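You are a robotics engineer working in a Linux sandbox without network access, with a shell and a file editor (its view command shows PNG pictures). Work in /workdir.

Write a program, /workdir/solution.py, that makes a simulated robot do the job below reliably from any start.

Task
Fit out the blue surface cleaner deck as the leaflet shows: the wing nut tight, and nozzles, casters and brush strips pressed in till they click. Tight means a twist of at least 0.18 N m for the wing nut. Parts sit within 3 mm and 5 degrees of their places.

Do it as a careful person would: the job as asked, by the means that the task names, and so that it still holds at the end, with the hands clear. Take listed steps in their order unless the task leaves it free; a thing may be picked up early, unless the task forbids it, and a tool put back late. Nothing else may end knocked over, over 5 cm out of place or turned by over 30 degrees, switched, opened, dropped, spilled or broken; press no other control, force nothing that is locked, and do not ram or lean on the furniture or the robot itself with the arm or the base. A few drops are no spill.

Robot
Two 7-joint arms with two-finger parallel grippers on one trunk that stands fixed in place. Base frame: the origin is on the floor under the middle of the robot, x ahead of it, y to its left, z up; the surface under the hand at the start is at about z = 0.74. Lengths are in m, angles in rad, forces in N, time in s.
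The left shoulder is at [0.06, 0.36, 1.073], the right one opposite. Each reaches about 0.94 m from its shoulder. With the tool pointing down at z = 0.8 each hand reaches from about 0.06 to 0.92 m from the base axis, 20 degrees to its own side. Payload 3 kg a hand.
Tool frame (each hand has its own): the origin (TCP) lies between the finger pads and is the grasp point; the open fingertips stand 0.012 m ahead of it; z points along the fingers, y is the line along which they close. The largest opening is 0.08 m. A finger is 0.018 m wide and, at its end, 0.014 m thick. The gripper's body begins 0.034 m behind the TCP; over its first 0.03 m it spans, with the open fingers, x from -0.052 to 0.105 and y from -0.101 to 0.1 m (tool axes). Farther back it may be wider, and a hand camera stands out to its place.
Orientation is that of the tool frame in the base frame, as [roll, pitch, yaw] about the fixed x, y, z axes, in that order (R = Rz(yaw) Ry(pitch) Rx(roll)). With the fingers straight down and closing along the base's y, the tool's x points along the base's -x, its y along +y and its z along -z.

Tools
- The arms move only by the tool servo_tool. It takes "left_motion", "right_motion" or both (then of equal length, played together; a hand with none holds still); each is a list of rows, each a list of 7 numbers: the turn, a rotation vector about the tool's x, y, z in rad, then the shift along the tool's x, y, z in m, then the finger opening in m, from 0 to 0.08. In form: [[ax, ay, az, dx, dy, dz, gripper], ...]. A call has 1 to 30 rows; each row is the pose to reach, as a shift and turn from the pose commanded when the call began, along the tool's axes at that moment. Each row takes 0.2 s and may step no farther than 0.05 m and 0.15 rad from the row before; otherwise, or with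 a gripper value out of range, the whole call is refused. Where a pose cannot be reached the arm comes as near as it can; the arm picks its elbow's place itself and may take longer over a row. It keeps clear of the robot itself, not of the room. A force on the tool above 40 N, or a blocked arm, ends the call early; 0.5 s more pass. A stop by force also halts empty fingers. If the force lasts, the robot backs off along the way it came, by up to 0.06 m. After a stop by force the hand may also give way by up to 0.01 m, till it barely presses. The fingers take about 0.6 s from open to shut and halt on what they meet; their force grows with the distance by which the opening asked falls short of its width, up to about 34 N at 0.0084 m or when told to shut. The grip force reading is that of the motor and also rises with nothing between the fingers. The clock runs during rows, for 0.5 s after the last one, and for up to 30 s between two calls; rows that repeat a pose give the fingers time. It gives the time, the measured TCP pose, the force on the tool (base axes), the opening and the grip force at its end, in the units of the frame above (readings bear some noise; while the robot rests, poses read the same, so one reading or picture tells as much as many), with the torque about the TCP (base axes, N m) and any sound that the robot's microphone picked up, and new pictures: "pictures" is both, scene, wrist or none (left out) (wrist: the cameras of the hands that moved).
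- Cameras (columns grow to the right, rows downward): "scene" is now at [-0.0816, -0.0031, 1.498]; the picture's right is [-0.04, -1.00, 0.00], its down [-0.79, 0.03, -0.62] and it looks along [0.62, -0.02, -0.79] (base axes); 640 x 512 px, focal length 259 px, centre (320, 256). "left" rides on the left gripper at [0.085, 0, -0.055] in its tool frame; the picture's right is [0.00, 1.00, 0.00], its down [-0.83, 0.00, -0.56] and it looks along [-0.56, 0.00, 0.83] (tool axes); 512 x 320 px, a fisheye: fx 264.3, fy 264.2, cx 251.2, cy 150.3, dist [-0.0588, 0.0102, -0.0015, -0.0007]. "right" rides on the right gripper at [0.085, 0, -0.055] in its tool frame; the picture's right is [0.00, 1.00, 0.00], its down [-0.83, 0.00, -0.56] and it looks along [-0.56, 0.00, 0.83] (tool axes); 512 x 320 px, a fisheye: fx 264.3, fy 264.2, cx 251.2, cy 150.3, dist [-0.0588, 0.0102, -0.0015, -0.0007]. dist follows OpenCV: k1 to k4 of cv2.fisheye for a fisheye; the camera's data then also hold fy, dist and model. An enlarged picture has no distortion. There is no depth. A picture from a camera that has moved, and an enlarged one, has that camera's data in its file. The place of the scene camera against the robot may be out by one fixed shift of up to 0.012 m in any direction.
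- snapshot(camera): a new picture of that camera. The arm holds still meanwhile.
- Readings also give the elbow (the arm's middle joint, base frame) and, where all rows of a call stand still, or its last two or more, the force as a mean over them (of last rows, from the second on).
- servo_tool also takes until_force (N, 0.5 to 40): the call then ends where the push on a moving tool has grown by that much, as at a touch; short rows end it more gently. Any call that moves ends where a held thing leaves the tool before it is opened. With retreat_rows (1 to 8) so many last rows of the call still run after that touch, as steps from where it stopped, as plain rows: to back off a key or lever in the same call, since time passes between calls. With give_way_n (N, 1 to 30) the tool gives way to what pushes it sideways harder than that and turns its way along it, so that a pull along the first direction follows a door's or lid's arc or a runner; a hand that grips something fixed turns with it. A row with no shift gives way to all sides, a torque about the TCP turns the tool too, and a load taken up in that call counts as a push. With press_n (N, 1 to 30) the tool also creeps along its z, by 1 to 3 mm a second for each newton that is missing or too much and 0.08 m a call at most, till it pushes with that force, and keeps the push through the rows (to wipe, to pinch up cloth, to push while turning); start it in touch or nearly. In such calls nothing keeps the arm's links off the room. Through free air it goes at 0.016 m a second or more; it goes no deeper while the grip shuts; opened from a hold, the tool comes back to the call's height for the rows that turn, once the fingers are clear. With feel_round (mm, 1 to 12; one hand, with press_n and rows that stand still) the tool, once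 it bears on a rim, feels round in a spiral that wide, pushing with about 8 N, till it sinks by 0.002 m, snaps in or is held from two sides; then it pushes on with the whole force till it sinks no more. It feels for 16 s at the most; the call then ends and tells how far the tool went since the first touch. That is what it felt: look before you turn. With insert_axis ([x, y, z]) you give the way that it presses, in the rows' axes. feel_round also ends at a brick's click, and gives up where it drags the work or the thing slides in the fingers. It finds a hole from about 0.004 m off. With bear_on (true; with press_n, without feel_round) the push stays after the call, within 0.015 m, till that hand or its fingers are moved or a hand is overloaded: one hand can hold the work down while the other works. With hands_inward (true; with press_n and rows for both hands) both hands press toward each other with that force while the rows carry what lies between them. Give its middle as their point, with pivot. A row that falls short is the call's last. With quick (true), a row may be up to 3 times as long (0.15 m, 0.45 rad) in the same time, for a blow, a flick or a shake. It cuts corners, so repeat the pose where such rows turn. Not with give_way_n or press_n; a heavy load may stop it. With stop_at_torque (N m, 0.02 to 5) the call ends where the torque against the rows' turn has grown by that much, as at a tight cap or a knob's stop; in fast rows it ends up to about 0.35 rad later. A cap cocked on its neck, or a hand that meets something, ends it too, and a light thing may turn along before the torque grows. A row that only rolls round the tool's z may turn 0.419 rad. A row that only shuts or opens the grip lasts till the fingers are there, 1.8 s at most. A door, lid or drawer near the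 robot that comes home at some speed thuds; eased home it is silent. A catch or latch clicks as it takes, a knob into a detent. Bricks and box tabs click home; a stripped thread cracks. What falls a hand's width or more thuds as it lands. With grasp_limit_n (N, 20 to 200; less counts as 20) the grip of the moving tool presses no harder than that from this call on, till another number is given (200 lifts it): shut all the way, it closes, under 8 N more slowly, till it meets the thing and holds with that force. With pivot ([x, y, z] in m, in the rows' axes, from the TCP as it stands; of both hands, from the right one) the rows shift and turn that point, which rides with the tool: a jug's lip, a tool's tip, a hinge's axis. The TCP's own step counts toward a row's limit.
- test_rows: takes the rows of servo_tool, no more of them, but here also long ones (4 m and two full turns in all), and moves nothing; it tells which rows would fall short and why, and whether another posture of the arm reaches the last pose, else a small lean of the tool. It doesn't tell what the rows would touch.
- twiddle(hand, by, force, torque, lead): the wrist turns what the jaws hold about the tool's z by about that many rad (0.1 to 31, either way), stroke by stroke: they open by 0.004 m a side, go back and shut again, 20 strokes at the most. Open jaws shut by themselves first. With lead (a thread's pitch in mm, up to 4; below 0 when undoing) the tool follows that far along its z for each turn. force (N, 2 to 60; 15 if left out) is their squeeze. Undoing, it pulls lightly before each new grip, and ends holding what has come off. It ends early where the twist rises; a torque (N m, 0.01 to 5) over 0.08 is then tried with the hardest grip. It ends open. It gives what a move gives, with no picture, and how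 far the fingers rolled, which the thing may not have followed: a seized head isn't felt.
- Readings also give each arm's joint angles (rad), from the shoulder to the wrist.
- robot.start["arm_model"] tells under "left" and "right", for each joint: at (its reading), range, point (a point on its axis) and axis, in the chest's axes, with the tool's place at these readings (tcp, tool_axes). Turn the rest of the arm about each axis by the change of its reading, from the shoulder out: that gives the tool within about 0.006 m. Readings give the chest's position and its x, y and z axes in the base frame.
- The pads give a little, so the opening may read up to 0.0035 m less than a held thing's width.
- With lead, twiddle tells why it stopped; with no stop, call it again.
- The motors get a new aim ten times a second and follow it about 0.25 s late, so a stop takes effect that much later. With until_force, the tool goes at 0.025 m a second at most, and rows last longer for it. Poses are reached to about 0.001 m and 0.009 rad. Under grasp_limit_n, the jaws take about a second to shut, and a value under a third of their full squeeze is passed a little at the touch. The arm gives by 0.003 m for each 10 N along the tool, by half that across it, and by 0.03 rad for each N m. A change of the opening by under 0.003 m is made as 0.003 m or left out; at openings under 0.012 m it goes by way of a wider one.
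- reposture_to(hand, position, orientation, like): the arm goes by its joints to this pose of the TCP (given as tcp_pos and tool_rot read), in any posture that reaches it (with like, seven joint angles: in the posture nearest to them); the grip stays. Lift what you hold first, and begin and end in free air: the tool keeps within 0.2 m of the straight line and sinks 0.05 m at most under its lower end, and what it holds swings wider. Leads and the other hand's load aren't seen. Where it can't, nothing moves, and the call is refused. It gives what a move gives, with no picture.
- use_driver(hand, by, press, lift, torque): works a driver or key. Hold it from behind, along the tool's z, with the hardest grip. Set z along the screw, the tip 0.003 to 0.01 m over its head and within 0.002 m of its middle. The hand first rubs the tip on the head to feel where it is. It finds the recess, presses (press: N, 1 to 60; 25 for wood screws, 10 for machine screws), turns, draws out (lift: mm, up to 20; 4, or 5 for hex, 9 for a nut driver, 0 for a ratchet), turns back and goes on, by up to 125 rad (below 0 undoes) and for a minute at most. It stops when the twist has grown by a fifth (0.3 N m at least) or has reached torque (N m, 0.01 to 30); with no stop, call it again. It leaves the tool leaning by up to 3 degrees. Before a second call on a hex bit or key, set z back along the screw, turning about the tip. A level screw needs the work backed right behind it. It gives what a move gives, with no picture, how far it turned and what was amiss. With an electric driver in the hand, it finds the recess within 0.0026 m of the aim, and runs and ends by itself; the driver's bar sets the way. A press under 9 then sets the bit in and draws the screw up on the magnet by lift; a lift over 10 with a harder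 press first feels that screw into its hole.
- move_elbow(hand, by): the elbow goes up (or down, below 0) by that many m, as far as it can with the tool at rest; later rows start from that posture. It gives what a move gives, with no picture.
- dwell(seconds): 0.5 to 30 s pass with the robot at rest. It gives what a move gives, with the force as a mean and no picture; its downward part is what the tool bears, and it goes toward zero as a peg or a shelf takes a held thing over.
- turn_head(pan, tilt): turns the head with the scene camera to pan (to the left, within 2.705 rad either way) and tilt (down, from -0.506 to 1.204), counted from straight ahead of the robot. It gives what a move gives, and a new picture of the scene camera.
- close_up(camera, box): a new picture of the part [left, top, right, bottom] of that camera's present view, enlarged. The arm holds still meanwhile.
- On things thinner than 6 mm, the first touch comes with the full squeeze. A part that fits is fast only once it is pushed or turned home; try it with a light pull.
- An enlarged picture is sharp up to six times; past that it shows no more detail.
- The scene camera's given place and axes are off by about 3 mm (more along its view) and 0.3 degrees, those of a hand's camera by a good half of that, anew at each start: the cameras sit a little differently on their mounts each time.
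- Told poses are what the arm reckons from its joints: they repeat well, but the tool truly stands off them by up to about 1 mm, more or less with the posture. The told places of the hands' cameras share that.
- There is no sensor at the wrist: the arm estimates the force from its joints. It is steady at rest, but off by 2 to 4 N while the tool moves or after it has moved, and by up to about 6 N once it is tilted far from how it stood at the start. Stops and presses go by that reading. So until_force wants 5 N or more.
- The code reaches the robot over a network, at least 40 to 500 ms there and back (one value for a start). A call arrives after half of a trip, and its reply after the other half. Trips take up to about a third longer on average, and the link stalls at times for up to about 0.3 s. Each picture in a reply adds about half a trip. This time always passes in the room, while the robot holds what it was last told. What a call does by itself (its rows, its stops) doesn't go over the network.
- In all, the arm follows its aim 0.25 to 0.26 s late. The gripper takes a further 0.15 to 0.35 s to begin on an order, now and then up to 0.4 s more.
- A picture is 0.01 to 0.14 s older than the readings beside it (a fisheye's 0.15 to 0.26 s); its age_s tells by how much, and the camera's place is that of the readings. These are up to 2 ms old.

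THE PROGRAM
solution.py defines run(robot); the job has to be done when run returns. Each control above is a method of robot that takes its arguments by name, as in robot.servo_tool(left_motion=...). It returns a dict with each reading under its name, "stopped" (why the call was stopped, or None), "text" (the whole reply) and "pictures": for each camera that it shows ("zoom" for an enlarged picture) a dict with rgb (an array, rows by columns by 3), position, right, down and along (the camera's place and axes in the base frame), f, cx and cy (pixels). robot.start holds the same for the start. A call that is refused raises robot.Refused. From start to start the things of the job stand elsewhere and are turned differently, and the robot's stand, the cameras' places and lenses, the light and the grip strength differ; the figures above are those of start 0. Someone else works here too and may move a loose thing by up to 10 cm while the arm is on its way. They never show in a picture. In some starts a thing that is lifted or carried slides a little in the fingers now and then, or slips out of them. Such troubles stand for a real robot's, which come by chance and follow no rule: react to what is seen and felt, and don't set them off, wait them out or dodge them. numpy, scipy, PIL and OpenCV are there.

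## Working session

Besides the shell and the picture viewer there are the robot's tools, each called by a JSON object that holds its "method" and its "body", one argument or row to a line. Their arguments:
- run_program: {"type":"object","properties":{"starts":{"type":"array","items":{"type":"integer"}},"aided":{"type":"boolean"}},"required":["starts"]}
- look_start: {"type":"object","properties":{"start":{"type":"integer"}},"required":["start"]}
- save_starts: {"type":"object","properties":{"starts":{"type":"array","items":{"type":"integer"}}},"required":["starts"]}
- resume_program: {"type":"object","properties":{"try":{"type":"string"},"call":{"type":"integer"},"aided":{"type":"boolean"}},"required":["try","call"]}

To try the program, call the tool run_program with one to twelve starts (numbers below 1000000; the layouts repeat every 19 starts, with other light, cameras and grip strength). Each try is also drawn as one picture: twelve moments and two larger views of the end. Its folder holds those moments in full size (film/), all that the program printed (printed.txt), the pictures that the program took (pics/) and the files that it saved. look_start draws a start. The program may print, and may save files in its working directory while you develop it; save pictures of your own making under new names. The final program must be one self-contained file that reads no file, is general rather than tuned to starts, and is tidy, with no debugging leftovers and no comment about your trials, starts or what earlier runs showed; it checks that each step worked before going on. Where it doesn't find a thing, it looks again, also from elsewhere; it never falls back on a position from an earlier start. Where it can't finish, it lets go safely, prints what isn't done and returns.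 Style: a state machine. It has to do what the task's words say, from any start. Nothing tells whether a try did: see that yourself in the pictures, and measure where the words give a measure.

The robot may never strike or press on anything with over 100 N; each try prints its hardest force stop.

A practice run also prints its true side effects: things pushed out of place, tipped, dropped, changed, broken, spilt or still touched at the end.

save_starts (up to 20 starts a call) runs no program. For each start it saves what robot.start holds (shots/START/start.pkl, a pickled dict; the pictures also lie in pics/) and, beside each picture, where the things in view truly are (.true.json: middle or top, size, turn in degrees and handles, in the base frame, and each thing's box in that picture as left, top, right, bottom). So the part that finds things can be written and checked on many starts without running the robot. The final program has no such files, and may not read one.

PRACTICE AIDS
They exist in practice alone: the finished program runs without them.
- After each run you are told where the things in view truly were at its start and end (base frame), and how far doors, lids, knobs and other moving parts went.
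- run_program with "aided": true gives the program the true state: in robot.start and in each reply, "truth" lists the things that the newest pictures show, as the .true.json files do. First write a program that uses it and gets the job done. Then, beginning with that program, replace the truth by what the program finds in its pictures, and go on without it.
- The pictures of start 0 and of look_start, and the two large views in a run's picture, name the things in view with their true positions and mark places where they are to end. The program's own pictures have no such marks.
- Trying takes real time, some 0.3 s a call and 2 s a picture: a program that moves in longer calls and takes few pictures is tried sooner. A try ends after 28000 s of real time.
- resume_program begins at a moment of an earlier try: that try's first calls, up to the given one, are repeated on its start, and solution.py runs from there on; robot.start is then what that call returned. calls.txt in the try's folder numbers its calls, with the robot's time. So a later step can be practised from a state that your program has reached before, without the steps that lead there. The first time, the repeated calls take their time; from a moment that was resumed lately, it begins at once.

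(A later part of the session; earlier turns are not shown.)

```bash
cd /workdir; ls dev; wc -l dev/p*.py; cat dev/p7_plan.py
```

```text
base0.py
col.py
confset.pkl
dbg.py
ed.py
exp0.py
exp1.py
exp1_keep.py
exp2.py
exp3.py
feas.py
feas2.py
feas3.py
feas4.py
lay0.py
layout.py
load.py
log.py
maps.py
meas.py
mktruth.py
off.py
old
p1_geom.py
p2_shapes.py
p3_fit.py
p3_more.py
p4_arm.py
p5_rig.py
p6_room.py
p7_plan.py
p8_bench.py
p9_job.py
rect.py
resume3.py
stripset.pkl
stripset.py
sv.py
t_hunt.py
t_id.py
t_wide.py
truths.pkl
truthworld.py
why.py
x_a.py
x_drop.py
x_fall.py
x_late.py
x_lift.py
x_s.py
x_strip.py
   245 dev/p1_geom.py
   157 dev/p2_shapes.py
   187 dev/p3_fit.py
   258 dev/p3_more.py
   116 dev/p4_arm.py
   159 dev/p5_rig.py
   193 dev/p6_room.py
   305 dev/p7_plan.py
   448 dev/p8_bench.py
   688 dev/p9_job.py
  2756 total


# ---------------------------------------------------------------- planning

HOVER = 0.06


def backed(tool, distance):
    return tool @ shift(z=-distance)


def raised(pose, height):
    return shift(z=height) @ pose


class Visit:
    """A hand at a part: its grip, its pose there, and the pose and posture from which it comes."""

    def __init__(self, hand, grip, tool, opening, hover, joints, cost):
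        self.hand, self.grip, self.tool, self.opening = hand, grip, tool, opening
        self.hover, self.joints, self.cost = hover, joints, cost

    @property
    def part(self):
        return self.tool @ inverse(self.grip.pose)


class Drag:
    """A hand's shut fingertips on a part: its pose there, the way it draws, and the posture in which it hovers."""

    def __init__(self, hand, tool, way, joints, cost):
        self.hand, self.tool, self.way, self.joints, self.cost = hand, tool, way, joints, cost
        self.hover = raised(tool, HOVER)


class Handover:
    def __init__(self, giver, taker, cost):
        self.giver, self.taker, self.cost = giver, taker, cost


class Planner:
    """Finds how one part gets to its seat.  The seats are the poses that count as its place.

    Plans keep some room in reserve, which may be used up once the part is held.
    """

    def __init__(self, pilot, room, kind, seats, rise, held):
        self.arms, self.failed, self.middle = pilot.rig.arms, pilot.failed, pilot.meeting_point()
        self.room, self.kind, self.seats, self.rise = room, kind, seats, rise
        self.hands = [hand for hand in HANDS if hand != pilot.bench.holder]
        self.shape, self.postures, self.settings = SHAPES[kind], {}, {}
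        self.slack, self.margin = (2 * MM, 0.04) if held else (0, 0.14)
        fitting = [grip for grip in GRIPS[kind] if grip.fitting and self.straddles(grip, grip.width + 10 * MM)]
        self.fitting = sorted(fitting, key=lambda grip: grip.awkwardness)

    def easiest(self, hand, pose):
        """A few of the least strained postures at the pose, and their strains."""
        key = (hand, *np.round(pose[:3].ravel(), 4) + 0.0)
        if key not in self.postures:
            joints = self.arms[hand].postures(pose, self.margin)
            strain = self.arms[hand].strain(joints)
            best = np.argsort(strain)[:12:2]
            self.postures[key] = joints[best], strain[best]
        return self.postures[key]

    def least_strain(self, hand, pose):
        return self.easiest(hand, pose)[1].min(initial=np.inf)

    def posture(self, hand, poses):
        """Strain and posture at the first pose, from which the arm can follow on through the others."""
        arm = self.arms[hand]
        joints, strain = self.easiest(hand, poses[-1])
        if not len(joints) or any(who == hand and alike(poses[0], pose) for who, pose in self.failed):
            return None
        good = self.room.arm_clear(arm, joints)
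        for pose in poses[-2::-1]:
            joints, reached = arm.track(joints, pose, self.margin)
            good &= reached
        if not good.any():
            return None
        strain = np.where(good, np.maximum(strain, arm.strain(joints)), np.inf)
        return strain.min(), joints[strain.argmin()]

    def straddles(self, grip, opening):
        """Whether the pads, and nothing else of the hand, meet the part."""
        local = carry(inverse(grip.pose), self.shape.cloud)
        spot = carry(inverse(grip.pose), grip.spot)
        gaps = hand_gaps(local, opening, grip.width + 1.5 * MM)
        return abs(spot[0]) < 8 * MM and -6 * MM < spot[2] < 10 * MM and gaps[:3].min() > 0 and gaps[3:].min() > 3 * MM

    def picks(self, part, grips=None):
        """The ways to take the part from where it lies, with any grip or one of these, best first."""
        visits, support = [], carry(part, self.shape.corners)[:, 2].min()
        for grip in GRIPS[self.kind] if grips is None else grips:
            tool = part @ grip.pose
            if tilt_of(tool) > 53 * DEG or abs(tool[2, 1]) > 0.15 or grip.lean:
                continue
            spot = carry(part, grip.spot)
            tool = turn_about(spot, rotvec_of(swing(tool[:3, 1], tool[:3, 1] * [1, 1, 0]))) @ tool
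            tool = raised(tool, max(support + 1.2 * MM - carry(tool, PAD)[:, 2].min(), 0))
            grip = grip.moved_to(inverse(part) @ tool)
            for play, cost in ((16 * MM, 0), (10 * MM, 0.3), (6 * MM, 1)):
                opening = grip.width + play
                room = self.room.hand_room(tool, opening, grip.width)
                if room > 0 and self.straddles(grip, opening):
                    break
            else:
                continue
            if not all(self.room.hand_room(backed(tool, back), opening) > 0 for back in (0.015, 0.035, HOVER)):
                continue
            cost += grip.cost + (tilt_of(tool) / (45 * DEG)) ** 2
            for hand in self.hands:
                found = self.posture(hand, [backed(tool, HOVER), tool])
                if found:
                    visits.append(Visit(hand, grip, tool, opening, backed(tool, HOVER), found[1], cost + found[0]))
        return sorted(visits, key=lambda visit: visit.cost)

    def setting(self, hand, grip, part, rise):
        """The visit that sets the part down from above at that pose, if there is room and reach."""
        tool, opening = part @ grip.pose, min(grip.width + 10 * MM, OPEN)
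        key = (hand, grip.width, *np.round(tool[:3].ravel(), 4) + 0.0)
        if key not in self.settings:
            poses = [tool, raised(tool, rise / 2), raised(tool, rise), backed(tool, 0.02), backed(tool, 0.045)]
            clear = all(self.room.hand_room(pose, opening, grip.width) > -self.slack for pose in poses)
            self.settings[key] = clear and self.posture(hand, [raised(tool, rise), backed(tool, 0.045), tool])
        found = self.settings[key]
        return found and Visit(hand, grip, tool, opening, raised(tool, rise), found[1], found[0] + grip.awkwardness)

    def seating(self, hand, grip):
        """The best way to put the part in its place with this grip."""
        if not grip.fitting:
            return None
        strains = [self.least_strain(hand, seat @ grip.pose) for seat in self.seats]
        visits = (self.setting(hand, grip, self.seats[k], self.rise) for k in np.argsort(strains) if strains[k] < np.inf)
        return next(filter(None, visits), None)

    @staticmethod
    def between_hands(giving, taking):
        """The room that two hands on one part leave each other, as one comes and the other goes."""
        room = np.inf
        for moving, still in ((taking, giving), (giving, taking)):
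            cloud = carry(inverse(moving.pose) @ still.pose, hand_cloud(round(still.width / MM)))
            for back in (0, 0.012, 0.03):
                gaps = hand_gaps(cloud + back * Z, moving.width + 9 * MM, moving.width)
                room = min(room, (gaps - MARGINS).min())
                if room <= 0:
                    return room
        return room

    def meeting(self, giver, giving, taking):
        """Where in free air both arms hold the part at ease."""
        taker = OTHER[giver]
        across = unit((backed(taking.pose, 0.2) - backed(giving.pose, 0.2))[:3, 3])
        down = giving.pose[:3, 2] + taking.pose[:3, 2] + 0.01 * giving.pose[:3, 0]
        down = unit(down - across * (down @ across))
        side = self.arms[taker].side * Y
        level = frame(np.column_stack([side, -Z, np.cross(side, -Z)]) @ np.array([across, down, np.cross(across, down)]))
        level = level @ shift(*-(giving.spot + taking.spot) / 2)
        best = None
        for roll, pitch, yaw in itertools.product((0, -25, 25), (0, -25, -50), (0, -35, 35)):
            part = shift(*self.middle) @ turn(Z, yaw * DEG) @ turn(X, roll * DEG) @ turn(Y, pitch * DEG) @ level
            give, take = part @ giving.pose, part @ taking.pose
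            gives = self.posture(giver, [give, backed(give, HOVER), give])
            if not gives or (best and gives[0] >= best.cost):
                continue
            takes = self.posture(taker, [backed(take, HOVER), take])
            if not takes or (best and gives[0] + takes[0] >= best.cost):
                continue
            apart = cKDTree(link_points(self.arms[giver], gives[1])).query(link_points(self.arms[taker], takes[1]))[0]
            if apart.min() > 2.4 * LINK_RADIUS and min(self.room.hand_room(tool, OPEN) for tool in (give, take)) > 0.015:
                best = Handover(Visit(giver, giving, give, giving.width + 9 * MM, give, gives[1], 0),
                                Visit(taker, taking, take, taking.width + 12 * MM, backed(take, HOVER), takes[1], 0),
                                gives[0] + takes[0])
                if best.cost < 0.6:
                    break
        return best

    def handover(self, hand, grip, limit=np.inf):
        """The best way to pass the part to the other hand, in a grip with which that can seat it.

        A strip that is held from its top is not passed: it is taken anew from the bench more surely.
        """
        options = []
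        for taking in self.fitting if self.kind != "strip" or tilt_of(grip.pose) > 62 * DEG else ():
            if taking.awkwardness + 1.5 >= limit or (options and taking.awkwardness + 1.5 > min(options)[0]):
                break
            seating = self.seating(OTHER[hand], taking)
            room = self.between_hands(grip, taking) if seating and seating.cost + 1.5 < limit else -1
            if room > -self.slack:
                options.append((seating.cost + 1.5 + max(1 - room / (2 * MM), 0), len(options), taking))
        best = None
        for cost, _, taking in sorted(options)[:4]:
            if cost >= limit:
                break
            meeting = self.meeting(hand, grip, taking)
            if meeting and cost + meeting.cost / 2 < limit:
                best, limit = meeting, cost + meeting.cost / 2
                best.cost = limit
        return best

    def onward(self, hand, grip, limit=np.inf):
        """What a hand that holds the part should do with it: seat it or hand it over."""
        seating = self.seating(hand, grip)
        if seating and seating.cost < limit:
            return self.handover(hand, grip, seating.cost - 1) or seating
        return self.handover(hand, grip, limit)

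    def best_pick(self, picks, limit=12):
        """The pick that leads to the seat in the easiest way, with the cost of all that."""
        best = None
        for pick in picks:
            onward = pick.cost < limit and self.onward(pick.hand, pick.grip, limit - pick.cost)
            if onward:
                best, limit = pick, pick.cost + onward.cost
        return best, limit

    def tight_grip(self, part, grip, knobs):
        """The grip turned and slid by five knobs from -1 to 1 and centred on the part: its room, pose and opening."""
        cloud, spot = carry(part, self.shape.cloud), carry(part, grip.spot)
        yaw, pitch, roll = knobs[:3] * [12, 10, 8] * DEG
        rot = (turn(Z, yaw) @ part @ grip.pose @ turn(Y, pitch) @ turn(X, roll))[:3, :3]
        tool = frame(rot, spot - rot @ [7.5 * knobs[3], 0, 2.5 + 7.5 * knobs[4]] * MM)
        tips = carry(tool, hand_corners(grip.width + 8 * MM)[0])[:, 2].min()
        tool = raised(tool, max(cloud[:, 2].min() + 1.2 * MM - tips, 0))
        local = carry(inverse(tool), cloud)
        between = local[(np.abs(local[:, 0]) < 10 * MM) & (np.abs(local[:, 2] + 11 * MM) < 24 * MM), 1]
        spot = carry(inverse(tool), spot)
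        widest = grip.width + 8 * MM + 0.03 * grip.lean
        if not len(between) or np.ptp(between) > widest or abs(spot[0]) > 8 * MM or spot[2] > 10.5 * MM:
            return -1, tool, OPEN
        tool, opening = tool @ shift(y=(between.max() + between.min()) / 2), np.ptp(between) + 5 * MM
        own = hand_gaps(carry(inverse(tool), cloud), opening)[3:].min() - 2 * MM
        return min(own, *(self.room.hand_room(backed(tool, back), opening, grip.width) for back in (0, 0.02))), tool, opening

    def tight_picks(self, part):
        """Less sure ways to take a part from a tight place, those with the most room first."""
        starts, visits, chance = [], [], np.random.default_rng(0)
        for grip in GRIPS[self.kind]:
            tool = part @ grip.pose
            if tilt_of(tool) < 55 * DEG and min(self.least_strain(hand, tool) for hand in self.hands) < 9:
                for knobs in cuboid((0,), (-0.9, 0, 0.9), (0.7,)):
                    knobs = np.append([0, 0], knobs)
                    starts.append((self.tight_grip(part, grip, knobs)[0], grip, knobs))
        for room, grip, knobs in sorted(starts, key=lambda start: -start[0])[:16]:
            for spread in np.linspace(0.8, 0.1, 60):
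                trial = np.clip(knobs + spread * chance.standard_normal(5) * (chance.random(5) < 0.6), -1, 1)
                room, knobs = max((room, knobs), (self.tight_grip(part, grip, trial)[0], trial), key=lambda pair: pair[0])
            _, tool, opening = self.tight_grip(part, grip, knobs)
            if room > 0 and all(self.room.hand_room(backed(tool, back), opening) > 0 for back in (0.04, HOVER)):
                grip = Grip(inverse(part) @ tool, grip.spot, grip.width, grip.cost + 3 * abs(tool[2, 1]), False, grip.lean)
                for hand in self.hands:
                    found = self.posture(hand, [backed(tool, HOVER), tool])
                    if found:
                        cost = found[0] + grip.cost + max(8 - 2 * room / MM, 0)
                        visits.append(Visit(hand, grip, tool, opening, backed(tool, HOVER), found[1], cost))
        return sorted(visits, key=lambda visit: visit.cost)

    def touches(self, part):
        """Poses in which the shut fingertips rest on top of the part, with their costs, best first."""
        cloud, centre, found = carry(part, self.shape.cloud), carry(part, self.shape.centre), []
        steps = np.arange(-4, 5) * 4 * MM
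        for offset, yaw in itertools.product(cuboid(steps, steps, (0,)), np.arange(12) * 30 * DEG):
            tool = shift(*centre + offset) @ turn(Z, yaw) @ DOWN
            beyond = (np.abs(carry(inverse(tool), cloud)[:, :2]) - [9 * MM, 13 * MM]).max(axis=1)
            top = cloud[beyond < -2.5 * MM, 2].max(initial=0)
            if top > max(cloud[beyond < MM, 2].max(initial=0) - 1.5 * MM, centre[2]):
                tool = raised(tool, top + 0.013 - centre[2])
                room = self.room.hand_room(tool, 0)
                if room > 0:
                    found.append((100 * (norm(offset) + cloud[:, 2].max() - top - 3 * min(room, 3 * MM)), tool))
        return sorted(found, key=lambda touch: touch[0])

    def drags(self, part):
        """Ways to draw a small part out of a tight place by pressing on its top."""
        if self.shape.radius > 0.06:
            return []
        cloud, touches, drags = carry(part, self.shape.cloud), self.touches(part)[:24], []
        walls = Room(TABLE, [self.room.cloud[self.room.cloud[:, 2] > cloud[:, 2].min() + 4 * MM]])
        for way in (0.035 * heading(k * 22.5 * DEG) for k in range(16)):
            gaps = [walls.gap(cloud + share * way, 0.04) for share in np.linspace(0, 1, 8)]
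            opens = min(gaps) > min(gaps[0], 3 * MM) - MM and gaps[-1] > gaps[0] + 0.01
            for (cost, tool), hand in itertools.product(touches, self.hands) if opens else ():
                poses = [raised(tool, HOVER), tool, shift(*way / 2) @ tool, shift(*way) @ tool]
                found = all(self.room.hand_room(pose, 0) > 0 for pose in poses) and self.posture(hand, poses)
                if found:
                    drags.append(Drag(hand, tool, way, found[1], cost + found[0] - 100 * gaps[-1]))
        return drags

    def layings(self, hand, grip, rests, spots, each):
        """The ways to put the part down with much room round it, resting in one of these ways; so many at each spot."""
        for rest, least, spot in itertools.product(rests, (0.029, 0.012), spots):
            visits = []
            for yaw in np.arange(12) * 30 * DEG if tilt_of(rest @ grip.pose) < 66 * DEG else ():
                part = turn(Z, yaw) @ rest
                tips = carry(part @ grip.pose, hand_corners(grip.width + 10 * MM)[0])[:, 2].min()
                lowest = min(carry(part, self.shape.corners)[:, 2].min(), tips - MM)
                part = shift(*spot - [*carry(part, self.shape.centre)[:2], lowest]) @ part
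                if self.room.gap(carry(part, self.shape.cloud[::5])) > least:
                    visits.append(self.setting(hand, grip, part, 0.05))
            yield from sorted(filter(None, visits), key=lambda visit: visit.cost)[:each]

    def useful(self, layings, directly):
        """The first of these layings from which the part gets to its seat, if asked without changing hands."""
        grips = [grip for grip in self.fitting if any(self.seating(hand, grip) for hand in self.hands)] if directly else None
        return next((visit for visit in layings if self.best_pick(self.picks(visit.part, grips), 8)[0]), None)
```

```bash
cd /workdir; cat dev/p9_job.py
```

```text
# ---------------------------------------------------------------- the job

PITCH, NUT_TRAVEL = 1 * MM, 6.8 * MM
DECK_LIFT = 0.045
MOST_SETBACKS, MOST_LIFTS = 14, 5


class Step:
    """One part to fit: its seat and its mate in the frame of the thing that takes it.

    It fits again after a turn by period; entry is the height over the seat at which it meets its mate.
    """

    def __init__(self, kind, host, seat, period, entry, mate, mate_pose):
        self.kind, self.host, self.seat, self.period = kind, host, seat, period
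        self.entry, self.mate, self.mate_pose = entry * MM, mate, mate_pose
        self.clicks, self.thing = kind in ("nozzle", "caster", "strip"), None


def leaflet_steps(deck):
    """The steps in the leaflet's order; of like parts, those that sit far from the robot come first."""
    far_first = lambda turns, point: sorted(turns, key=lambda pose: -carry(deck @ pose, point)[0])
    steps = [Step(kind, "deck", shift(z=height * MM), period, 89 - height, "spindle", np.eye(4))
             for kind, height, period in (("bearing", 52, 15), ("bar", 61, 180), ("nut", 77, 15))]
    for end in (shift(0.092), shift(-0.092)):
        steps.append(Step("nozzle", "bar", raised(end, 0.018), 15, 13, "bar end", end))
    for lug in far_first(LUGS, X):
        socket = shift(*carry(lug, X * SOCKET_RADIUS * MM))
        steps.append(Step("caster", "deck", raised(socket, SOCKET_TOP * MM), 360, 18, "socket", socket))
    for quarter in far_first(symmetric_turns(90), X):
        steps.append(Step("strip", "deck", raised(quarter, 0.069), 360, 11, "groove", np.eye(4)))
    return steps


class Job:
    """The state machine.  Each state is a method that does its work, checks it and returns the next state."""

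    def __init__(self, robot):
        self.rig = Rig(robot)
        self.bench = Bench(self.rig)
        self.pilot = Pilot(self.rig, self.bench)
        self.steps, self.step, self.setbacks = [], None, 0
        self.thing, self.visit, self.handover, self.aside = None, None, None, False
        self.sought, self.viewpoints, self.hints_left = None, [], 0
        self.lay, self.clicks, self.deck_astray, self.lifts_left = None, 0, False, MOST_LIFTS

    def run(self, state=None):
        state = state or self.prepare
        while state:
            try:
                state = state()
            except (Setback, ValueError, self.rig.robot.Refused) as trouble:
                print(f"{state.__name__}: {trouble}")
                self.setbacks += 1
                state = self.recover
            if self.setbacks > MOST_SETBACKS and state not in (self.tick_off, self.next_step, self.finish, None):
                state = self.give_up

    # ------------------------------------------------------------ helpers

    @property
    def hand(self):
        """The hand that holds a part."""
        return next((hand for hand in self.rig.loads if hand != self.bench.holder), None)

    def host(self, step):
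        return self.bench.deck if step.host == "deck" else next(s.thing for s in self.steps if s.kind == step.host)

    @property
    def seat_pose(self):
        return self.host(self.step).pose @ self.step.seat

    def planner(self, thing, room=None, held=False):
        step = self.step
        seats = [self.seat_pose @ spin for spin in symmetric_turns(step.period)]
        return Planner(self.pilot, room or self.bench.room(thing), thing.kind, seats, step.entry + 0.018, held)

    def plan_search(self, kind=None, first=()):
        """Lists what to look at, and from where: these first, then all the bench, then under the deck.

        With no eye given, a point is looked at from all sides, for a part of that kind that lies anyhow.
        """
        deck = self.bench.middle
        self.sought, self.viewpoints, self.hints_left = kind, list(first), 4
        for ahead, aside in ((-0.13, -0.3), (0.17, -0.3), (-0.12, 0.12), (0.05, 0.36), (0.12, 0.05), (0.03, -0.42)):
            point = deck + [ahead, aside, 0]
            self.viewpoints.append((point, point + 0.42 * Z))
        for angle in np.array([180, -90, 90, -20, 20]) * DEG:
            out, up = (0.34, 0.14) if abs(angle) > 1 else (0.25, 0.27)
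            self.viewpoints.append((deck + 0.12 * heading(angle), deck + out * heading(angle) + up * Z))
        self.viewpoints += [(deck + aside * Y, None) for aside in (0, -0.3, 0.3) if kind]

    def miss(self, thing, plainly=False):
        """Drops what is known of a part, and plans to look for it from where it was last."""
        point = thing.centre * [1, 1, 0] + (TABLE + 0.02) * Z
        first = [(point, None), (point, point + 0.31 * Z)]
        self.bench.forget(thing)
        self.plan_search(thing.kind, first[::-1] if plainly else first)

    def look_on(self):
        bench = self.bench
        bench.hints = [hint for hint in bench.hints if all(norm(hint - thing.cloud()).min() > 0.02 for thing in bench.loose())]
        point, eye = self.viewpoints[0]
        if eye is None:
            return self.hunt(self.sought, self.viewpoints.pop(0)[0])
        low = eye[2] < TABLE + 0.28
        if low and bench.hints and self.hints_left:
            self.hints_left -= 1
            point = bench.hints.pop(0)
            eye = point + 0.3 * Z + 0.1 * unit((point - bench.middle) * [1, 1, 0])
        else:
            self.viewpoints.pop(0)
        hand = self.pilot.aim(point, eye)
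        if hand:
            bench.notice(hand)
            if low and not bench.every("bearing"):
                bench.peer(hand, point, "bearing")

    def views_round(self, point, radius, height, *but):
        views = []
        for aside in (0.12 * Y, -0.12 * X, -0.12 * Y):
            hand = self.pilot.aim(point, point + aside + height * Z)
            views += [self.bench.view(hand, point, radius, *but)] if hand else []
        return views

    def hunt(self, kind, point):
        """Looks round that point for a part that may lie anyhow: first widely, then closely."""
        fit = self.bench.stray(kind, self.views_round(point, 0.2, 0.3))
        if fit and fit.merit > 0.15:
            point = carry(fit.pose, SHAPES[kind].centre)
            closer = self.bench.stray(kind, self.views_round(point, SHAPES[kind].radius + 0.025, 0.27))
            fit = closer if closer and closer.merit > fit.merit - 0.15 else fit
            if fit.merit > 0.85 * close_looks(kind).least:
                self.bench.add(kind, fit.pose)

    def candidates(self):
        """The parts that would do for the step; one that has fallen on the deck goes first."""
        fallen = self.bench.fallen(self.step.kind)
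        return fallen if fallen and self.setbacks < MOST_SETBACKS / 2 else self.bench.loose(self.step.kind)

    def is_home(self, thing):
        """Whether a part that was lost from sight sits in its place, and has clicked if it should."""
        anchor = thing.shape.centre * (thing.kind == "strip")
        return (norm(carry(thing.pose, anchor) - carry(self.seat_pose, anchor)) < 2.5 * MM and thing.pose[2, 2] > 0.997
                and thing.kind != "nut" and (self.rig.clicks > self.clicks or not self.step.clicks))

    def is_trapped(self, thing, wholly):
        """Whether the deck in its cradle leaves no easy way to a part, or if wholly, no way at all."""
        if self.bench.overhang(thing.cloud()) < -0.04:
            return False
        planner = self.planner(thing, self.bench.bare_room())
        return not (planner.picks(thing.pose) or wholly and planner.tight_picks(thing.pose))

    @property
    def may_lift(self):
        return self.lifts_left > 0 and not self.bench.fallen()

    def best_of(self, things, find):
        """Plans the easiest pick of any of these things; tells whether there is one."""
        options = [(pick, thing) for thing in things for pick in find(self.planner(thing), thing.pose)]
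        if options:
            self.visit, self.thing = min(options, key=lambda option: option[0].cost)
        return bool(options)

    def approach(self, thing, visit):
        """Hovers over a loose part, and checks that it is still there."""
        self.pilot.travel(visit.hand, visit.hover, visit.joints)
        if self.rig.opening[visit.hand] < OPEN and self.bench.room().hand_room(visit.hover, OPEN) > 0:
            self.rig.stay(visit.hand, opening=OPEN)
        if not self.bench.confirm(visit.hand, thing):
            self.miss(thing)
            self.pilot.failed.append((visit.hand, visit.hover))
            raise Setback(f"the {thing.kind} is not where it was")

    def take(self, hand, thing, grip):
        """Shuts the fingers, and checks by their width that they hold the thing."""
        self.rig.stay(hand, opening=0)
        if not -5 * MM < self.rig.width(hand) - grip.width < 3 * MM:
            return False
        self.bench.forget(thing)
        grip = grip.moved_to(inverse(thing.pose) @ self.rig.tool(hand))
        self.rig.loads[hand] = Load(thing, grip.leaning(0) if grip.lean else grip, self.rig.width(hand))
        return True

    def grasp(self, thing, visit, tool):
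        """From the visit's hover, takes the thing with the tool at that pose."""
        rig, hand = self.rig, visit.hand
        self.pilot.failed.append((hand, visit.hover))
        rig.glide(hand, backed(tool, 0.05), backed(tool, 0.022), opening=visit.opening, rest=3)
        blocked = rig.glide(hand, tool, until_force=10) > 2.5 * MM
        if blocked:
            out = visit.opening / 2 + np.array([2, 7, 12]) * MM
            self.bench.snags += list(carry(rig.tool(hand), cuboid((-7 * MM, 0, 7 * MM), (*out, *-out), (0.012,))))
        if blocked or not self.take(hand, thing, visit.grip):
            self.let_go(hand, visit.opening, HOVER)
            if thing.kind in PARTS:
                self.miss(thing, plainly=self.setbacks % 2 == 0)
            raise Setback(f"the fingers did not get hold of the {thing.kind}")
        self.pilot.failed.pop()

    def let_go(self, hand, opening, back=0.045):
        """Opens the fingers and draws the hand back along them."""
        rig = self.rig
        if hand in rig.loads:
            pose, thing = rig.load_pose(hand), rig.loads.pop(hand).thing
            if all(load.thing is not thing for load in rig.loads.values()):
                thing.pose = pose
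                self.bench.things.append(thing)
        rig.stay(hand, opening=opening)
        rig.glide(hand, backed(rig.tool(hand), 0.015), backed(rig.tool(hand), back), step=0.02)

    def take_deck(self, hands):
        """Takes the deck by its spindle, with the first of these hands that can, and lifts it.

        If the nut is on, that is the handle, and it has to be tightened anew afterwards.
        """
        deck = self.bench.deck
        handle = next((thing for thing in self.bench.assembly if thing.kind == "nut"), deck)
        planner = self.planner(handle)
        visits = [visit for visit in planner.picks(handle.pose) or planner.tight_picks(handle.pose)
                  if tilt_of(inverse(deck.pose) @ visit.tool) < 14 * DEG and visit.grip.width < 0.02]
        if not visits:
            raise Setback("no hand gets at the spindle")
        visit = min(visits, key=lambda visit: visit.cost + 3 * hands.index(visit.hand))
        self.pilot.travel(visit.hand, visit.hover, visit.joints)
        self.deck_astray = True
        self.grasp(deck, visit, visit.tool)
        self.steps[2].thing = None
        self.rig.glide(visit.hand, raised(self.rig.tool(visit.hand), DECK_LIFT), step=0.006, until_force=35)
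        return visit.hand

    def sight_deck(self, hand):
        """Looks with the other hand whether the deck has turned between the pads."""
        bench, load, pose, other = self.bench, self.rig.loads[hand], self.rig.load_pose(hand), OTHER[hand]
        bench.move_deck(pose)
        if self.pilot.aim(bench.deck.centre, bench.deck.centre + [0, 0.27 * self.rig.arms[other].side, 0.22]):
            bench.follow_deck([bench.view(other, bench.deck.centre, 0.22)])
            self.pilot.park(other)
        yaw = yaw_of(inverse(pose) @ bench.deck.pose)
        if abs(yaw) > DEG:
            load.grip = load.grip.moved_to(turn(Z, -yaw) @ load.grip.pose)

    def strip_view(self, hand, *but):
        """A view of a strip in the hand, from the fingers to its end on the camera's side."""
        end = carry(self.rig.load_pose(hand), strip_end(self.rig.loads[hand].grip))
        return self.bench.view(hand, 0.6 * end + 0.4 * self.rig.tool(hand)[:3, 3], 0.065, *but)

    def measure_load(self, hand, eyes=None):
        """Finds how the part sits between the pads; tells how far it has slid."""
        load, tool, before = self.rig.loads[hand], self.rig.tool(hand), self.rig.load_pose(hand)
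        shape, looks, curved = load.thing.shape, close_looks(load.thing.kind), load.thing.kind == "strip"
        views = [self.strip_view(hand) if curved and eye == hand else
                 self.bench.view(eye, carry(before, shape.centre), min(shape.radius, 0.09) + 0.012) for eye in eyes or [hand]]
        fit = (looks.curve_in_grip if curved else looks.in_grip)(views, tool, inverse(load.grip.pose))
        if fit.score < (0.5 if curved and not eyes else 0.25):
            self.aside = True
            raise Setback(f"the {load.thing.kind} does not show as it should in the {hand} hand")
        pose = righted(load.thing.kind, fit.pose, views)
        load.grip = load.grip.moved_to(inverse(pose) @ tool)
        distance, angle = gap_between(before @ shift(*shape.centre), pose @ shift(*shape.centre))
        return distance > 4 * MM or angle > 8 * DEG

    def sight_seat(self, hand, seat):
        """The seat as it shows from the hand that hovers over it."""
        step, host = self.step, self.host(self.step)
        mate, shape = host.pose @ step.mate_pose, SHAPES[step.mate]
        if step.kind == "strip":
            fit = Fit(shape, mate, [self.strip_view(hand, host)], [0.002, 0.002, 0.02, 3 * MM, 3 * MM, 0.3 * MM], (3, 2, 1, 0.7))
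            change = fit.pose @ inverse(mate) @ seat
            return shift(*change[:2, 3], seat[2, 3]) @ turn(Z, yaw_of(change)) if fit.score > 0.2 else seat
        point = carry(seat, SHAPES[step.kind].centre * [1, 1, 0])
        view = self.bench.view(hand, point + 0.012 * Z, 0.04, host)
        fit = Fit(shape, mate, [view], [0.002, 0.002, 0.005, 3 * MM, 3 * MM, 0.3 * MM], (4, 2, 1, 0.7))
        if fit.score < 0.35 or sum(match.shown for match in fit.matches) < 60:
            return seat
        change = shift(*(carry(fit.pose @ inverse(mate), point) - point) * [1, 1, 0])
        if step.kind == "bearing":
            host.pose = self.bench.cradle.pose = change @ host.pose
        return change @ seat

    def height_over(self, hand, seat):
        centre = SHAPES[self.step.kind].centre
        return (carry(self.rig.load_pose(hand), centre) - carry(seat, centre))[2]

    def press(self, hand, force, **options):
        down = self.rig.tool(hand)[:3, :3].T @ -Z
        self.rig.stay(hand, 6, press_n=force, insert_axis=down.tolist(), **options)
< truncated lines 290-404 >
...[:3, 3]) @ turn(Z, yaw_of(self.thing.pose))
                return self.tick_off
            if self.may_lift and self.is_trapped(self.thing, wholly=True):
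                return self.lift_deck
        self.visit, self.aside = None, False
        for thing in self.candidates():
            planner = self.planner(thing)
            pick, limit = planner.best_pick(planner.picks(thing.pose), limit)
            if pick:
                self.thing, self.visit = thing, pick
        return self.pick if self.visit else self.make_room

    def make_room(self):
        """No part of the kind can go to its seat from where it lies: one of them, or what hems it in, is moved."""
        things, self.aside = self.candidates(), True
        if not things:
            return self.give_up
        if self.best_of(things, Planner.picks):
            return self.pick
        near = [(other, thing) for thing in things for other in self.bench.loose()
                if other is not thing and norm(other.cloud() - thing.centre).min() < 0.11]
        in_the_way = [other for other, thing in near if self.planner(thing, self.bench.room(thing, other)).picks(thing.pose)]
        if self.best_of(in_the_way, Planner.picks):
            return self.pick
        for self.thing in things if self.may_lift and self.setbacks > 1 + len(self.bench.assembly) else ():
            if self.is_trapped(self.thing, wholly=False):
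                return self.lift_deck
        ways = [(Planner.tight_picks, self.pick), (Planner.drags, self.drag)]
        for find, state in ways[::-1] if self.setbacks % 3 == 2 else ways:
            if self.best_of(things, find):
                return state
        if self.best_of([other for other, _ in near], Planner.picks):
            return self.pick
        self.pilot.failed, self.bench.snags = [], []
        self.miss(things[0])
        raise Setback(f"no hand gets at the {self.step.kind}")

    def drag(self):
        """Draws a part that no grip gets at into the open."""
        rig, thing, drag, hand = self.rig, self.thing, self.visit, self.visit.hand
        before = thing.centre
        self.approach(thing, drag)
        if norm(thing.centre - before) > 5 * MM:
            raise Setback(f"the {thing.kind} lies otherwise than it seemed")
        rig.stay(hand, opening=0)
        rig.glide(hand, raised(drag.tool, 0.012))
        rig.glide(hand, raised(drag.tool, -5 * MM), step=0.002, until_force=6)
        rig.play(hand, [shift(*share * drag.way) @ rig.tool(hand) for share in np.linspace(0, 1, 16)], press_n=6)
        self.let_go(hand, 0, HOVER)
        self.miss(thing, plainly=True)
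        self.setbacks += 1
        return self.choose

    def lift_deck(self):
        """Holds the deck aside, away from a part that lies under it."""
        rig, bench = self.rig, self.bench
        self.lifts_left -= 1
        hand = self.take_deck(sorted(HANDS, key=lambda hand: rig.arms[hand].side * (self.thing.centre - bench.middle)[1]))
        side = np.sign((bench.middle - self.thing.centre)[1] + 0.03 * rig.arms[hand].side)
        rig.glide(hand, shift(y=0.24 * side) @ rig.tool(hand), step=0.008)
        return self.uncover

    def uncover(self):
        """While the deck is held aside, moves a part out from under its place."""
        self.bench.move_deck(self.rig.load_pose(self.bench.holder))
        under, self.aside = [thing for thing in self.bench.loose() if self.is_trapped(thing, wholly=False)], True
        return self.pick if self.best_of(under, Planner.picks) or self.best_of(under, Planner.tight_picks) else self.lower_deck

    def lower_deck(self):
        """Sets the deck back in its cradle, and feels round where it comes down on the cradle's cheeks."""
        rig, bench = self.rig, self.bench
        hand = bench.holder or self.take_deck(HANDS)
        self.pilot.park(OTHER[hand])
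        rig.glide(hand, raised(bench.cradle.pose @ rig.loads[hand].grip.pose, DECK_LIFT), step=0.008)
        self.sight_deck(hand)
        home = bench.cradle.pose @ rig.loads[hand].grip.pose
        rig.glide(hand, raised(home, DECK_LIFT), step=0.008)
        for size in (1.5, 2.5, 3.5, 4.5):
            if rig.glide(hand, raised(home, -MM), step=0.002, until_force=10) < 2.5 * MM:
                break
            level = raised(home, rig.tool(hand)[2, 3] - home[2, 3] - 1.5 * MM)
            rig.play(hand, [shift(*size * MM * reach * heading(12 * reach)) @ level @ turn(Z, size * reach * np.sin(31 * reach) / 200)
                            for reach in np.linspace(0.1, 1, 28)] + [level] * 2)
        bench.move_deck(rig.load_pose(hand))
        self.let_go(hand, 0.03, HOVER)
        return self.check_deck

    def check_deck(self):
        """Looks whether the deck sits in its cradle."""
        bench = self.bench
        if not bench.follow_deck(self.views_round(bench.deck.centre, 0.26, 0.34, bench.deck)):
            raise Setback("the deck does not show where it was let go")
        if not bench.cradled():
            self.setbacks += 1
            return self.lower_deck
        self.deck_astray = False
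        bench.move_deck(bench.cradle.pose)
        return self.next_step

    def pick(self):
        rig, bench, thing, visit, hand = self.rig, self.bench, self.thing, self.visit, self.visit.hand
        self.approach(thing, visit)
        tool, room = thing.pose @ visit.grip.pose, bench.room(thing)
        distance, angle = gap_between(tool, visit.tool)
        tool = frame((turn(Z, yaw_of(tool @ inverse(visit.tool))) @ visit.tool)[:3, :3], [*tool[:2, 3], visit.tool[2, 3]])
        if distance > 0.012 or angle > 12 * DEG or room.hand_room(tool, visit.opening, visit.grip.width) < -1.2 * MM:
            raise Setback(f"the {thing.kind} lies otherwise than it seemed")
        self.grasp(thing, visit, tool)
        self.lay, tool = thing.pose, rig.tool(hand)
        roofed = not bench.holder and bench.overhang(thing.cloud()) > -2 * MM
        up = 0.002 if roofed or room.hand_room(raised(tool, 0.024), rig.width(hand)) < 0 else 0.024
        rig.glide(hand, raised(tool, up), raised(backed(tool, HOVER - up), up), step=0.015)
        return self.lay_down if self.aside else self.route

    def route(self):
        """Decides what the hand that holds the part does with it."""
        load = self.rig.loads[self.hand]
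        onward = self.planner(load.thing, held=True).onward(self.hand, load.grip)
        if isinstance(onward, Handover):
            self.handover = onward
            return self.hand_over
        self.visit = onward
        return self.seat if onward else self.lay_down

    def hand_over(self):
        rig, giver, taker = self.rig, self.handover.giver, self.handover.taker
        load = rig.loads[giver.hand]
        self.pilot.travel(giver.hand, giver.tool, giver.joints)
        if rig.opening[taker.hand] < OPEN:
            rig.stay(taker.hand, opening=OPEN)
        self.pilot.travel(taker.hand, taker.hover, taker.joints)
        if self.measure_load(giver.hand, HANDS) or Planner.between_hands(load.grip, taker.grip) < -3 * MM:
            self.pilot.park(taker.hand)
            raise Setback(f"the {load.thing.kind} has slid in the fingers")
        shape, before = close_looks(load.thing.kind).shape, rig.load_pose(giver.hand)
        view = self.bench.view(taker.hand, carry(before, shape.centre), shape.radius + 0.012)
        load.thing.pose = Fit(shape, before, [view], [0.02] * 3 + [1.5 * MM] * 3, (3, 1.5, 0.7)).pose
        tool = load.thing.pose @ taker.grip.pose
        rig.glide(taker.hand, backed(tool, 0.03), opening=taker.opening, rest=3)
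        if rig.glide(taker.hand, tool, until_force=10) > 2.5 * MM or not self.take(taker.hand, load.thing, taker.grip):
            self.let_go(taker.hand, taker.opening, 0.08)
            self.pilot.park(taker.hand)
            raise Setback(f"the {taker.hand} hand did not get hold of the {load.thing.kind}")
        self.let_go(giver.hand, giver.opening, 0.08)
        self.pilot.park(giver.hand)
        self.measure_load(taker.hand)
        return self.route

    def lay_down(self):
        """Puts the load on a free spot of the bench, if it can one from which it can be fitted."""
        rig, hand = self.rig, self.hand
        load = rig.loads[hand]
        now, later = self.planner(load.thing, held=True), self.planner(load.thing)
        spots, upright = self.bench.free_spots(hand, self.lay[:3, 3]), DOWN @ inverse(load.grip.pose)
        visits = list(itertools.islice(now.layings(hand, load.grip, (self.lay, upright), spots, 2), 12))
        visit = visits[0] if visits else now.setting(hand, load.grip, self.lay, 0.05)
        if not visit:
            raise Setback(f"there is no room to lay the {load.thing.kind} down")
        if load.thing.kind == self.step.kind:
            every_way = itertools.islice(now.layings(hand, load.grip, (self.lay,), spots, 12), 300)
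            visit = later.useful(every_way, directly=True) or later.useful(visits, directly=False) or visit
        self.pilot.travel(hand, visit.hover, visit.joints)
        rig.glide(hand, raised(visit.tool, 0.015))
        rig.glide(hand, raised(visit.tool, -0.001), step=0.003, until_force=6)
        self.let_go(hand, visit.opening, HOVER)
        self.miss(load.thing, plainly=True)
        self.setbacks += 1
        return self.choose

    def seat(self):
        rig, visit, hand = self.rig, self.visit, self.hand
        thing = self.thing
        self.pilot.travel(hand, visit.hover, visit.joints)
        if self.measure_load(hand):
            raise Setback(f"the {thing.kind} has slid in the fingers")
        seat = self.sight_seat(hand, visit.part)
        if not self.insert(hand, seat):
            rig.glide(hand, raised(rig.tool(hand), self.step.entry + 0.015 - self.height_over(hand, seat)), until_force=15)
            raise Setback(f"the {thing.kind} did not go home")
        if thing.kind == "nut":
            seat = raised(seat, self.height_over(hand, seat))
        self.let_go(hand, visit.opening)
        thing.pose, thing.fitted = seat, True
        if not self.sits(hand, thing):
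            self.miss(thing)
            raise Setback(f"the {thing.kind} does not show in its place")
        return self.tighten if thing.kind == "nut" else self.tick_off

    def tick_off(self):
        self.step.thing, self.thing.fitted = self.thing, True
        print(f"{self.step.kind} fitted")
        return self.next_step

    def tighten(self):
        """Turns the wing nut down in half turns until the twist rises, and tries that twist once more."""
        rig, nut = self.rig, self.thing
        planner, options = self.planner(nut), []
        for hand, half in itertools.product(HANDS, symmetric_turns(180)):
            grip = half @ shift(z=0.0162) @ DOWN
            found = planner.posture(hand, [backed(nut.pose @ grip, HOVER), nut.pose @ grip])
            if found:
                moves = np.abs(found[1] - rig.joints(hand)).max()
                options.append((found[0] + 0.2 * moves + 3 * (rig.arms[hand].roll_room(found[1]) < 1.6), hand, grip, found[1]))
        if not options:
            return self.give_up
        _, hand, grip, joints = min(options, key=lambda option: option[0])
        self.pilot.travel(hand, backed(nut.pose @ grip, HOVER), joints)
        rig.stay(hand, opening=0.052)
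        view = self.bench.view(hand, nut.centre, 0.035, nut)
        fits = [Fit(nut.shape, nut.pose @ turn(Z, k * np.pi / 6), [view], [0.005, 0.005, 0.2, 2 * MM, 2 * MM, 0.5 * MM],
                    (4, 2, 1, 0.6)) for k in range(-3, 3)]
        nut.pose = max(fits, key=lambda fit: fit.score).pose
        nut.pose = shift(*nut.pose[:3, 3]) @ turn(Z, yaw_of(nut.pose))
        rig.glide(hand, backed(nut.pose @ grip, 0.025))
        if rig.glide(hand, nut.pose @ grip, until_force=10) > 2.5 * MM:
            self.let_go(hand, 0.052)
            raise Setback("the fingers do not get round the wing nut")
        middle = nut.pose[:3, 3]
        for _ in range(24):
            astray = (middle - rig.tool(hand)[:3, 3]) * [1, 1, 0]
            if norm(astray) > MM:
                rig.glide(hand, shift(*astray) @ rig.tool(hand))
            tight = self.stroke(hand, np.clip(rig.arms[hand].roll_room(rig.joints(hand)) - 0.8, 0.3, 4.4), 0.41, 0.5)
            if tight:
                rig.stay(hand, opening=0.022)
                tight = self.stroke(hand, 0.6, 0.08, 0.4)
            nut.pose = rig.tool(hand) @ inverse(grip)
            if tight:
                break
            rig.play(hand, [rig.tool(hand) @ turn(Z, -k * np.pi / 8) for k in range(9)], 0.052)
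        self.let_go(hand, 0.052)
        nut.pose = shift(*nut.pose[:2, 3], TABLE + self.step.seat[2, 3]) @ turn(Z, yaw_of(nut.pose))
        if not (tight and self.sits(hand, nut)):
            raise Setback("the wing nut is not down and tight")
        self.sits(hand, self.steps[1].thing)
        return self.tick_off

    def recover(self):
        """Takes stock after a setback."""
        rig, bench = self.rig, self.bench
        for hand in rig.emptied():
            pose, thing = rig.load_pose(hand), rig.loads.pop(hand).thing
            if thing is bench.deck:
                bench.move_deck(pose)
                bench.things.append(thing)
            elif all(load.thing is not thing for load in rig.loads.values()):
                thing.pose = pose
                self.miss(thing)
        if not self.step:
            return self.survey if self.steps else self.find_deck
        if self.hand:
            return self.lay_down if self.aside or self.setbacks % 4 == 0 else self.route
        if self.deck_astray and not bench.holder:
            return self.check_deck
        return self.choose

    def give_up(self):
        """Puts down what the hands still hold: in good order if it can, or else on what lies below."""
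        rig = self.rig
        for hand in list(rig.loads)[::-1]:
            for orderly in (True, False):
                try:
                    if hand in rig.emptied():
                        del rig.loads[hand]
                    elif hand in rig.loads and orderly:
                        self.lower_deck() if hand == self.bench.holder else self.lay_down()
                    elif hand in rig.loads:
                        rig.glide(hand, raised(rig.tool(hand), TABLE - rig.tool(hand)[2, 3]), step=0.004, until_force=8)
                        self.let_go(hand, rig.width(hand) + 0.012, HOVER)
                except (Setback, rig.robot.Refused) as trouble:
                    print(trouble)
        return self.finish

    def finish(self):
        missing = [step.kind for step in self.steps if not step.thing] if self.steps else list(PARTS)
        print("not done: " + ", ".join(missing) if missing else "all parts are fitted")
        try:
            for hand in HANDS:
                self.pilot.park(hand)
        except (Setback, self.rig.robot.Refused) as trouble:
            print(trouble)


def run(robot):
    Job(robot).run()
```

```bash
cd /workdir; sed -n 286,408p dev/p9_job.py
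```

```text
    def press(self, hand, force, **options):
        down = self.rig.tool(hand)[:3, :3].T @ -Z
        self.rig.stay(hand, 6, press_n=force, insert_axis=down.tolist(), **options)

    def lead_in(self, hand, seat):
        """Puts a strip into the groove with one end first, draws that end up to its rib, and brings the rest down."""
        grip = self.rig.loads[hand].grip
        centre, end, side = seat[:3, 3], carry(seat, strip_end(grip) * [1, 1, 0]), np.sign(strip_end(grip)[1])
        poses = [turn_about(centre, side * along / STRIP_RADIUS * Z) @ turn_about(end, side * lean * DEG * unit(centre - end))
                 @ seat @ grip.pose for along, lean in ((-3, 5.5), (0.6, 5.5), (0.8, 0))]
        self.rig.glide(hand, raised(poses[0], 0.015), step=0.01, rest=2)
        self.rig.glide(hand, *(raised(pose, 3.5 * MM) for pose in poses), step=0.002, until_force=15)

    def insert(self, hand, seat):
        """Lowers the part onto its mate and presses it home; tells whether it got there."""
        rig, step, grip, clicks = self.rig, self.step, self.rig.loads[hand].grip, self.rig.clicks
        low = {"nut": NUT_TRAVEL + 2 * MM, "nozzle": 6 * MM, "strip": 6 * MM}.get(step.kind, 5 * MM)
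        if step.kind == "strip":
            self.lead_in(hand, seat)
        else:
            rig.glide(hand, raised(seat, step.entry + 4 * MM) @ grip.pose, step=0.01, rest=2)
        for _ in range(3):
            height = self.height_over(hand, seat)
            rig.glide(hand, raised(rig.tool(hand), -height - 2 * MM), step=0.003, until_force=7)
            if self.height_over(hand, seat) > low:
                self.press(hand, 9)
            if self.height_over(hand, seat) < low or step.kind == "strip":
                break
            self.press(hand, 10, feel_round=4)
        if self.height_over(hand, seat) > low:
            return False
        for force in (14, 19, 24, 30) if step.clicks else (8,):
            self.press(hand, force)
            if rig.clicks > clicks:
                return self.height_over(hand, seat) < low
        return not step.clicks

    def sits(self, hand, thing):
        """Whether a close look shows a fitted part in its place."""
        view = self.bench.view(hand, thing.centre, min(thing.shape.radius, 0.1) + 0.015, thing)
        if thing.kind == "strip":
            return LOOKS["strip"].paint_share(thing.pose, view)[0] > 0.5
        fit = Fit(thing.shape, thing.pose, [view], [0.02, 0.02, 0.1, MM, MM, 3 * MM], (4, 2, 1))
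        if fit.score < 0.3 or gap_between(fit.pose, thing.pose)[0] > 3.5 * MM or righted(thing.kind, fit.pose, [view])[2, 2] < 0:
            return False
        if thing.kind in ("bar", "nut"):
            thing.pose = thing.pose @ turn(Z, yaw_of(inverse(thing.pose) @ fit.pose))
        return True

    def stroke(self, hand, angle, pace, torque):
        """Takes the nut and turns it on; tells whether the twist grew by that torque."""
        tool, count = self.rig.tool(hand), int(angle / pace) + 1
        poses = [tool @ turn(Z, a) @ shift(z=PITCH * a / (2 * np.pi)) for a in np.linspace(0, angle, count + 1)]
        stopped = self.rig.play(hand, poses + poses[-1:], 0, stop_at_torque=torque)["stopped"]
        if not 10 * MM < self.rig.width(hand) < 22 * MM or (stopped and "torque" not in stopped):
            self.let_go(hand, 0.052)
            raise Setback("the fingers do not hold the wing nut by its hub")
        return bool(stopped)

    # ------------------------------------------------------------ states

    def prepare(self):
        for hand in HANDS:
            self.rig.calibrate(hand)
        return self.find_deck

    def find_deck(self):
        for hand in HANDS:
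            self.pilot.park(hand)
        for pan, tilt in ((0, 0.87), (0.4, 0.8), (-0.4, 0.8), (0, 0.6)):
            if not self.bench.deck:
                self.bench.find_deck(pan, tilt)
        if not self.bench.deck:
            return self.give_up
        hand = self.pilot.aim(self.bench.middle, self.bench.middle + 0.42 * Z - 0.02 * self.setbacks * X)
        if not hand:
            return self.give_up
        self.bench.measure_deck(hand)
        self.steps = leaflet_steps(self.bench.deck.pose)
        self.bench.notice(hand)
        self.plan_search()
        return self.survey

    def survey(self):
        """Looks over the bench until all parts are found."""
        if not (self.bench.lacks(*PARTS, "block") and self.viewpoints):
            return self.next_step
        self.look_on()
        return self.survey

    def next_step(self):
        self.step = next((step for step in self.steps if not step.thing), None)
        self.pilot.failed, self.bench.snags, self.viewpoints = [], [], []
        self.setbacks, self.clicks = 0, self.rig.clicks
        if not self.step:
            return self.finish
        if not self.bench.loose(self.step.kind):
            self.plan_search(self.step.kind)
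        return self.choose

    def search(self):
        """Looks on until the part that is sought shows."""
        self.look_on()
        return self.search if self.viewpoints and self.bench.lacks(self.sought) else self.choose

    def choose(self):
        """Picks the part, the hand and the grip that get it to its seat most easily."""
        bench, limit = self.bench, 12
        if self.viewpoints and bench.lacks(self.sought):
            return self.search
        if bench.holder:
            return self.uncover
        for self.thing in bench.assembly:
            if self.thing.kind == self.step.kind == "nut":
                return self.tighten
        for self.thing in bench.loose():
            if self.thing.kind == self.step.kind and self.is_home(self.thing):
                self.thing.pose = shift(*self.seat_pose[:3, 3]) @ turn(Z, yaw_of(self.thing.pose))
                return self.tick_off
            if self.may_lift and self.is_trapped(self.thing, wholly=True):
                return self.lift_deck
        self.visit, self.aside = None, False
```

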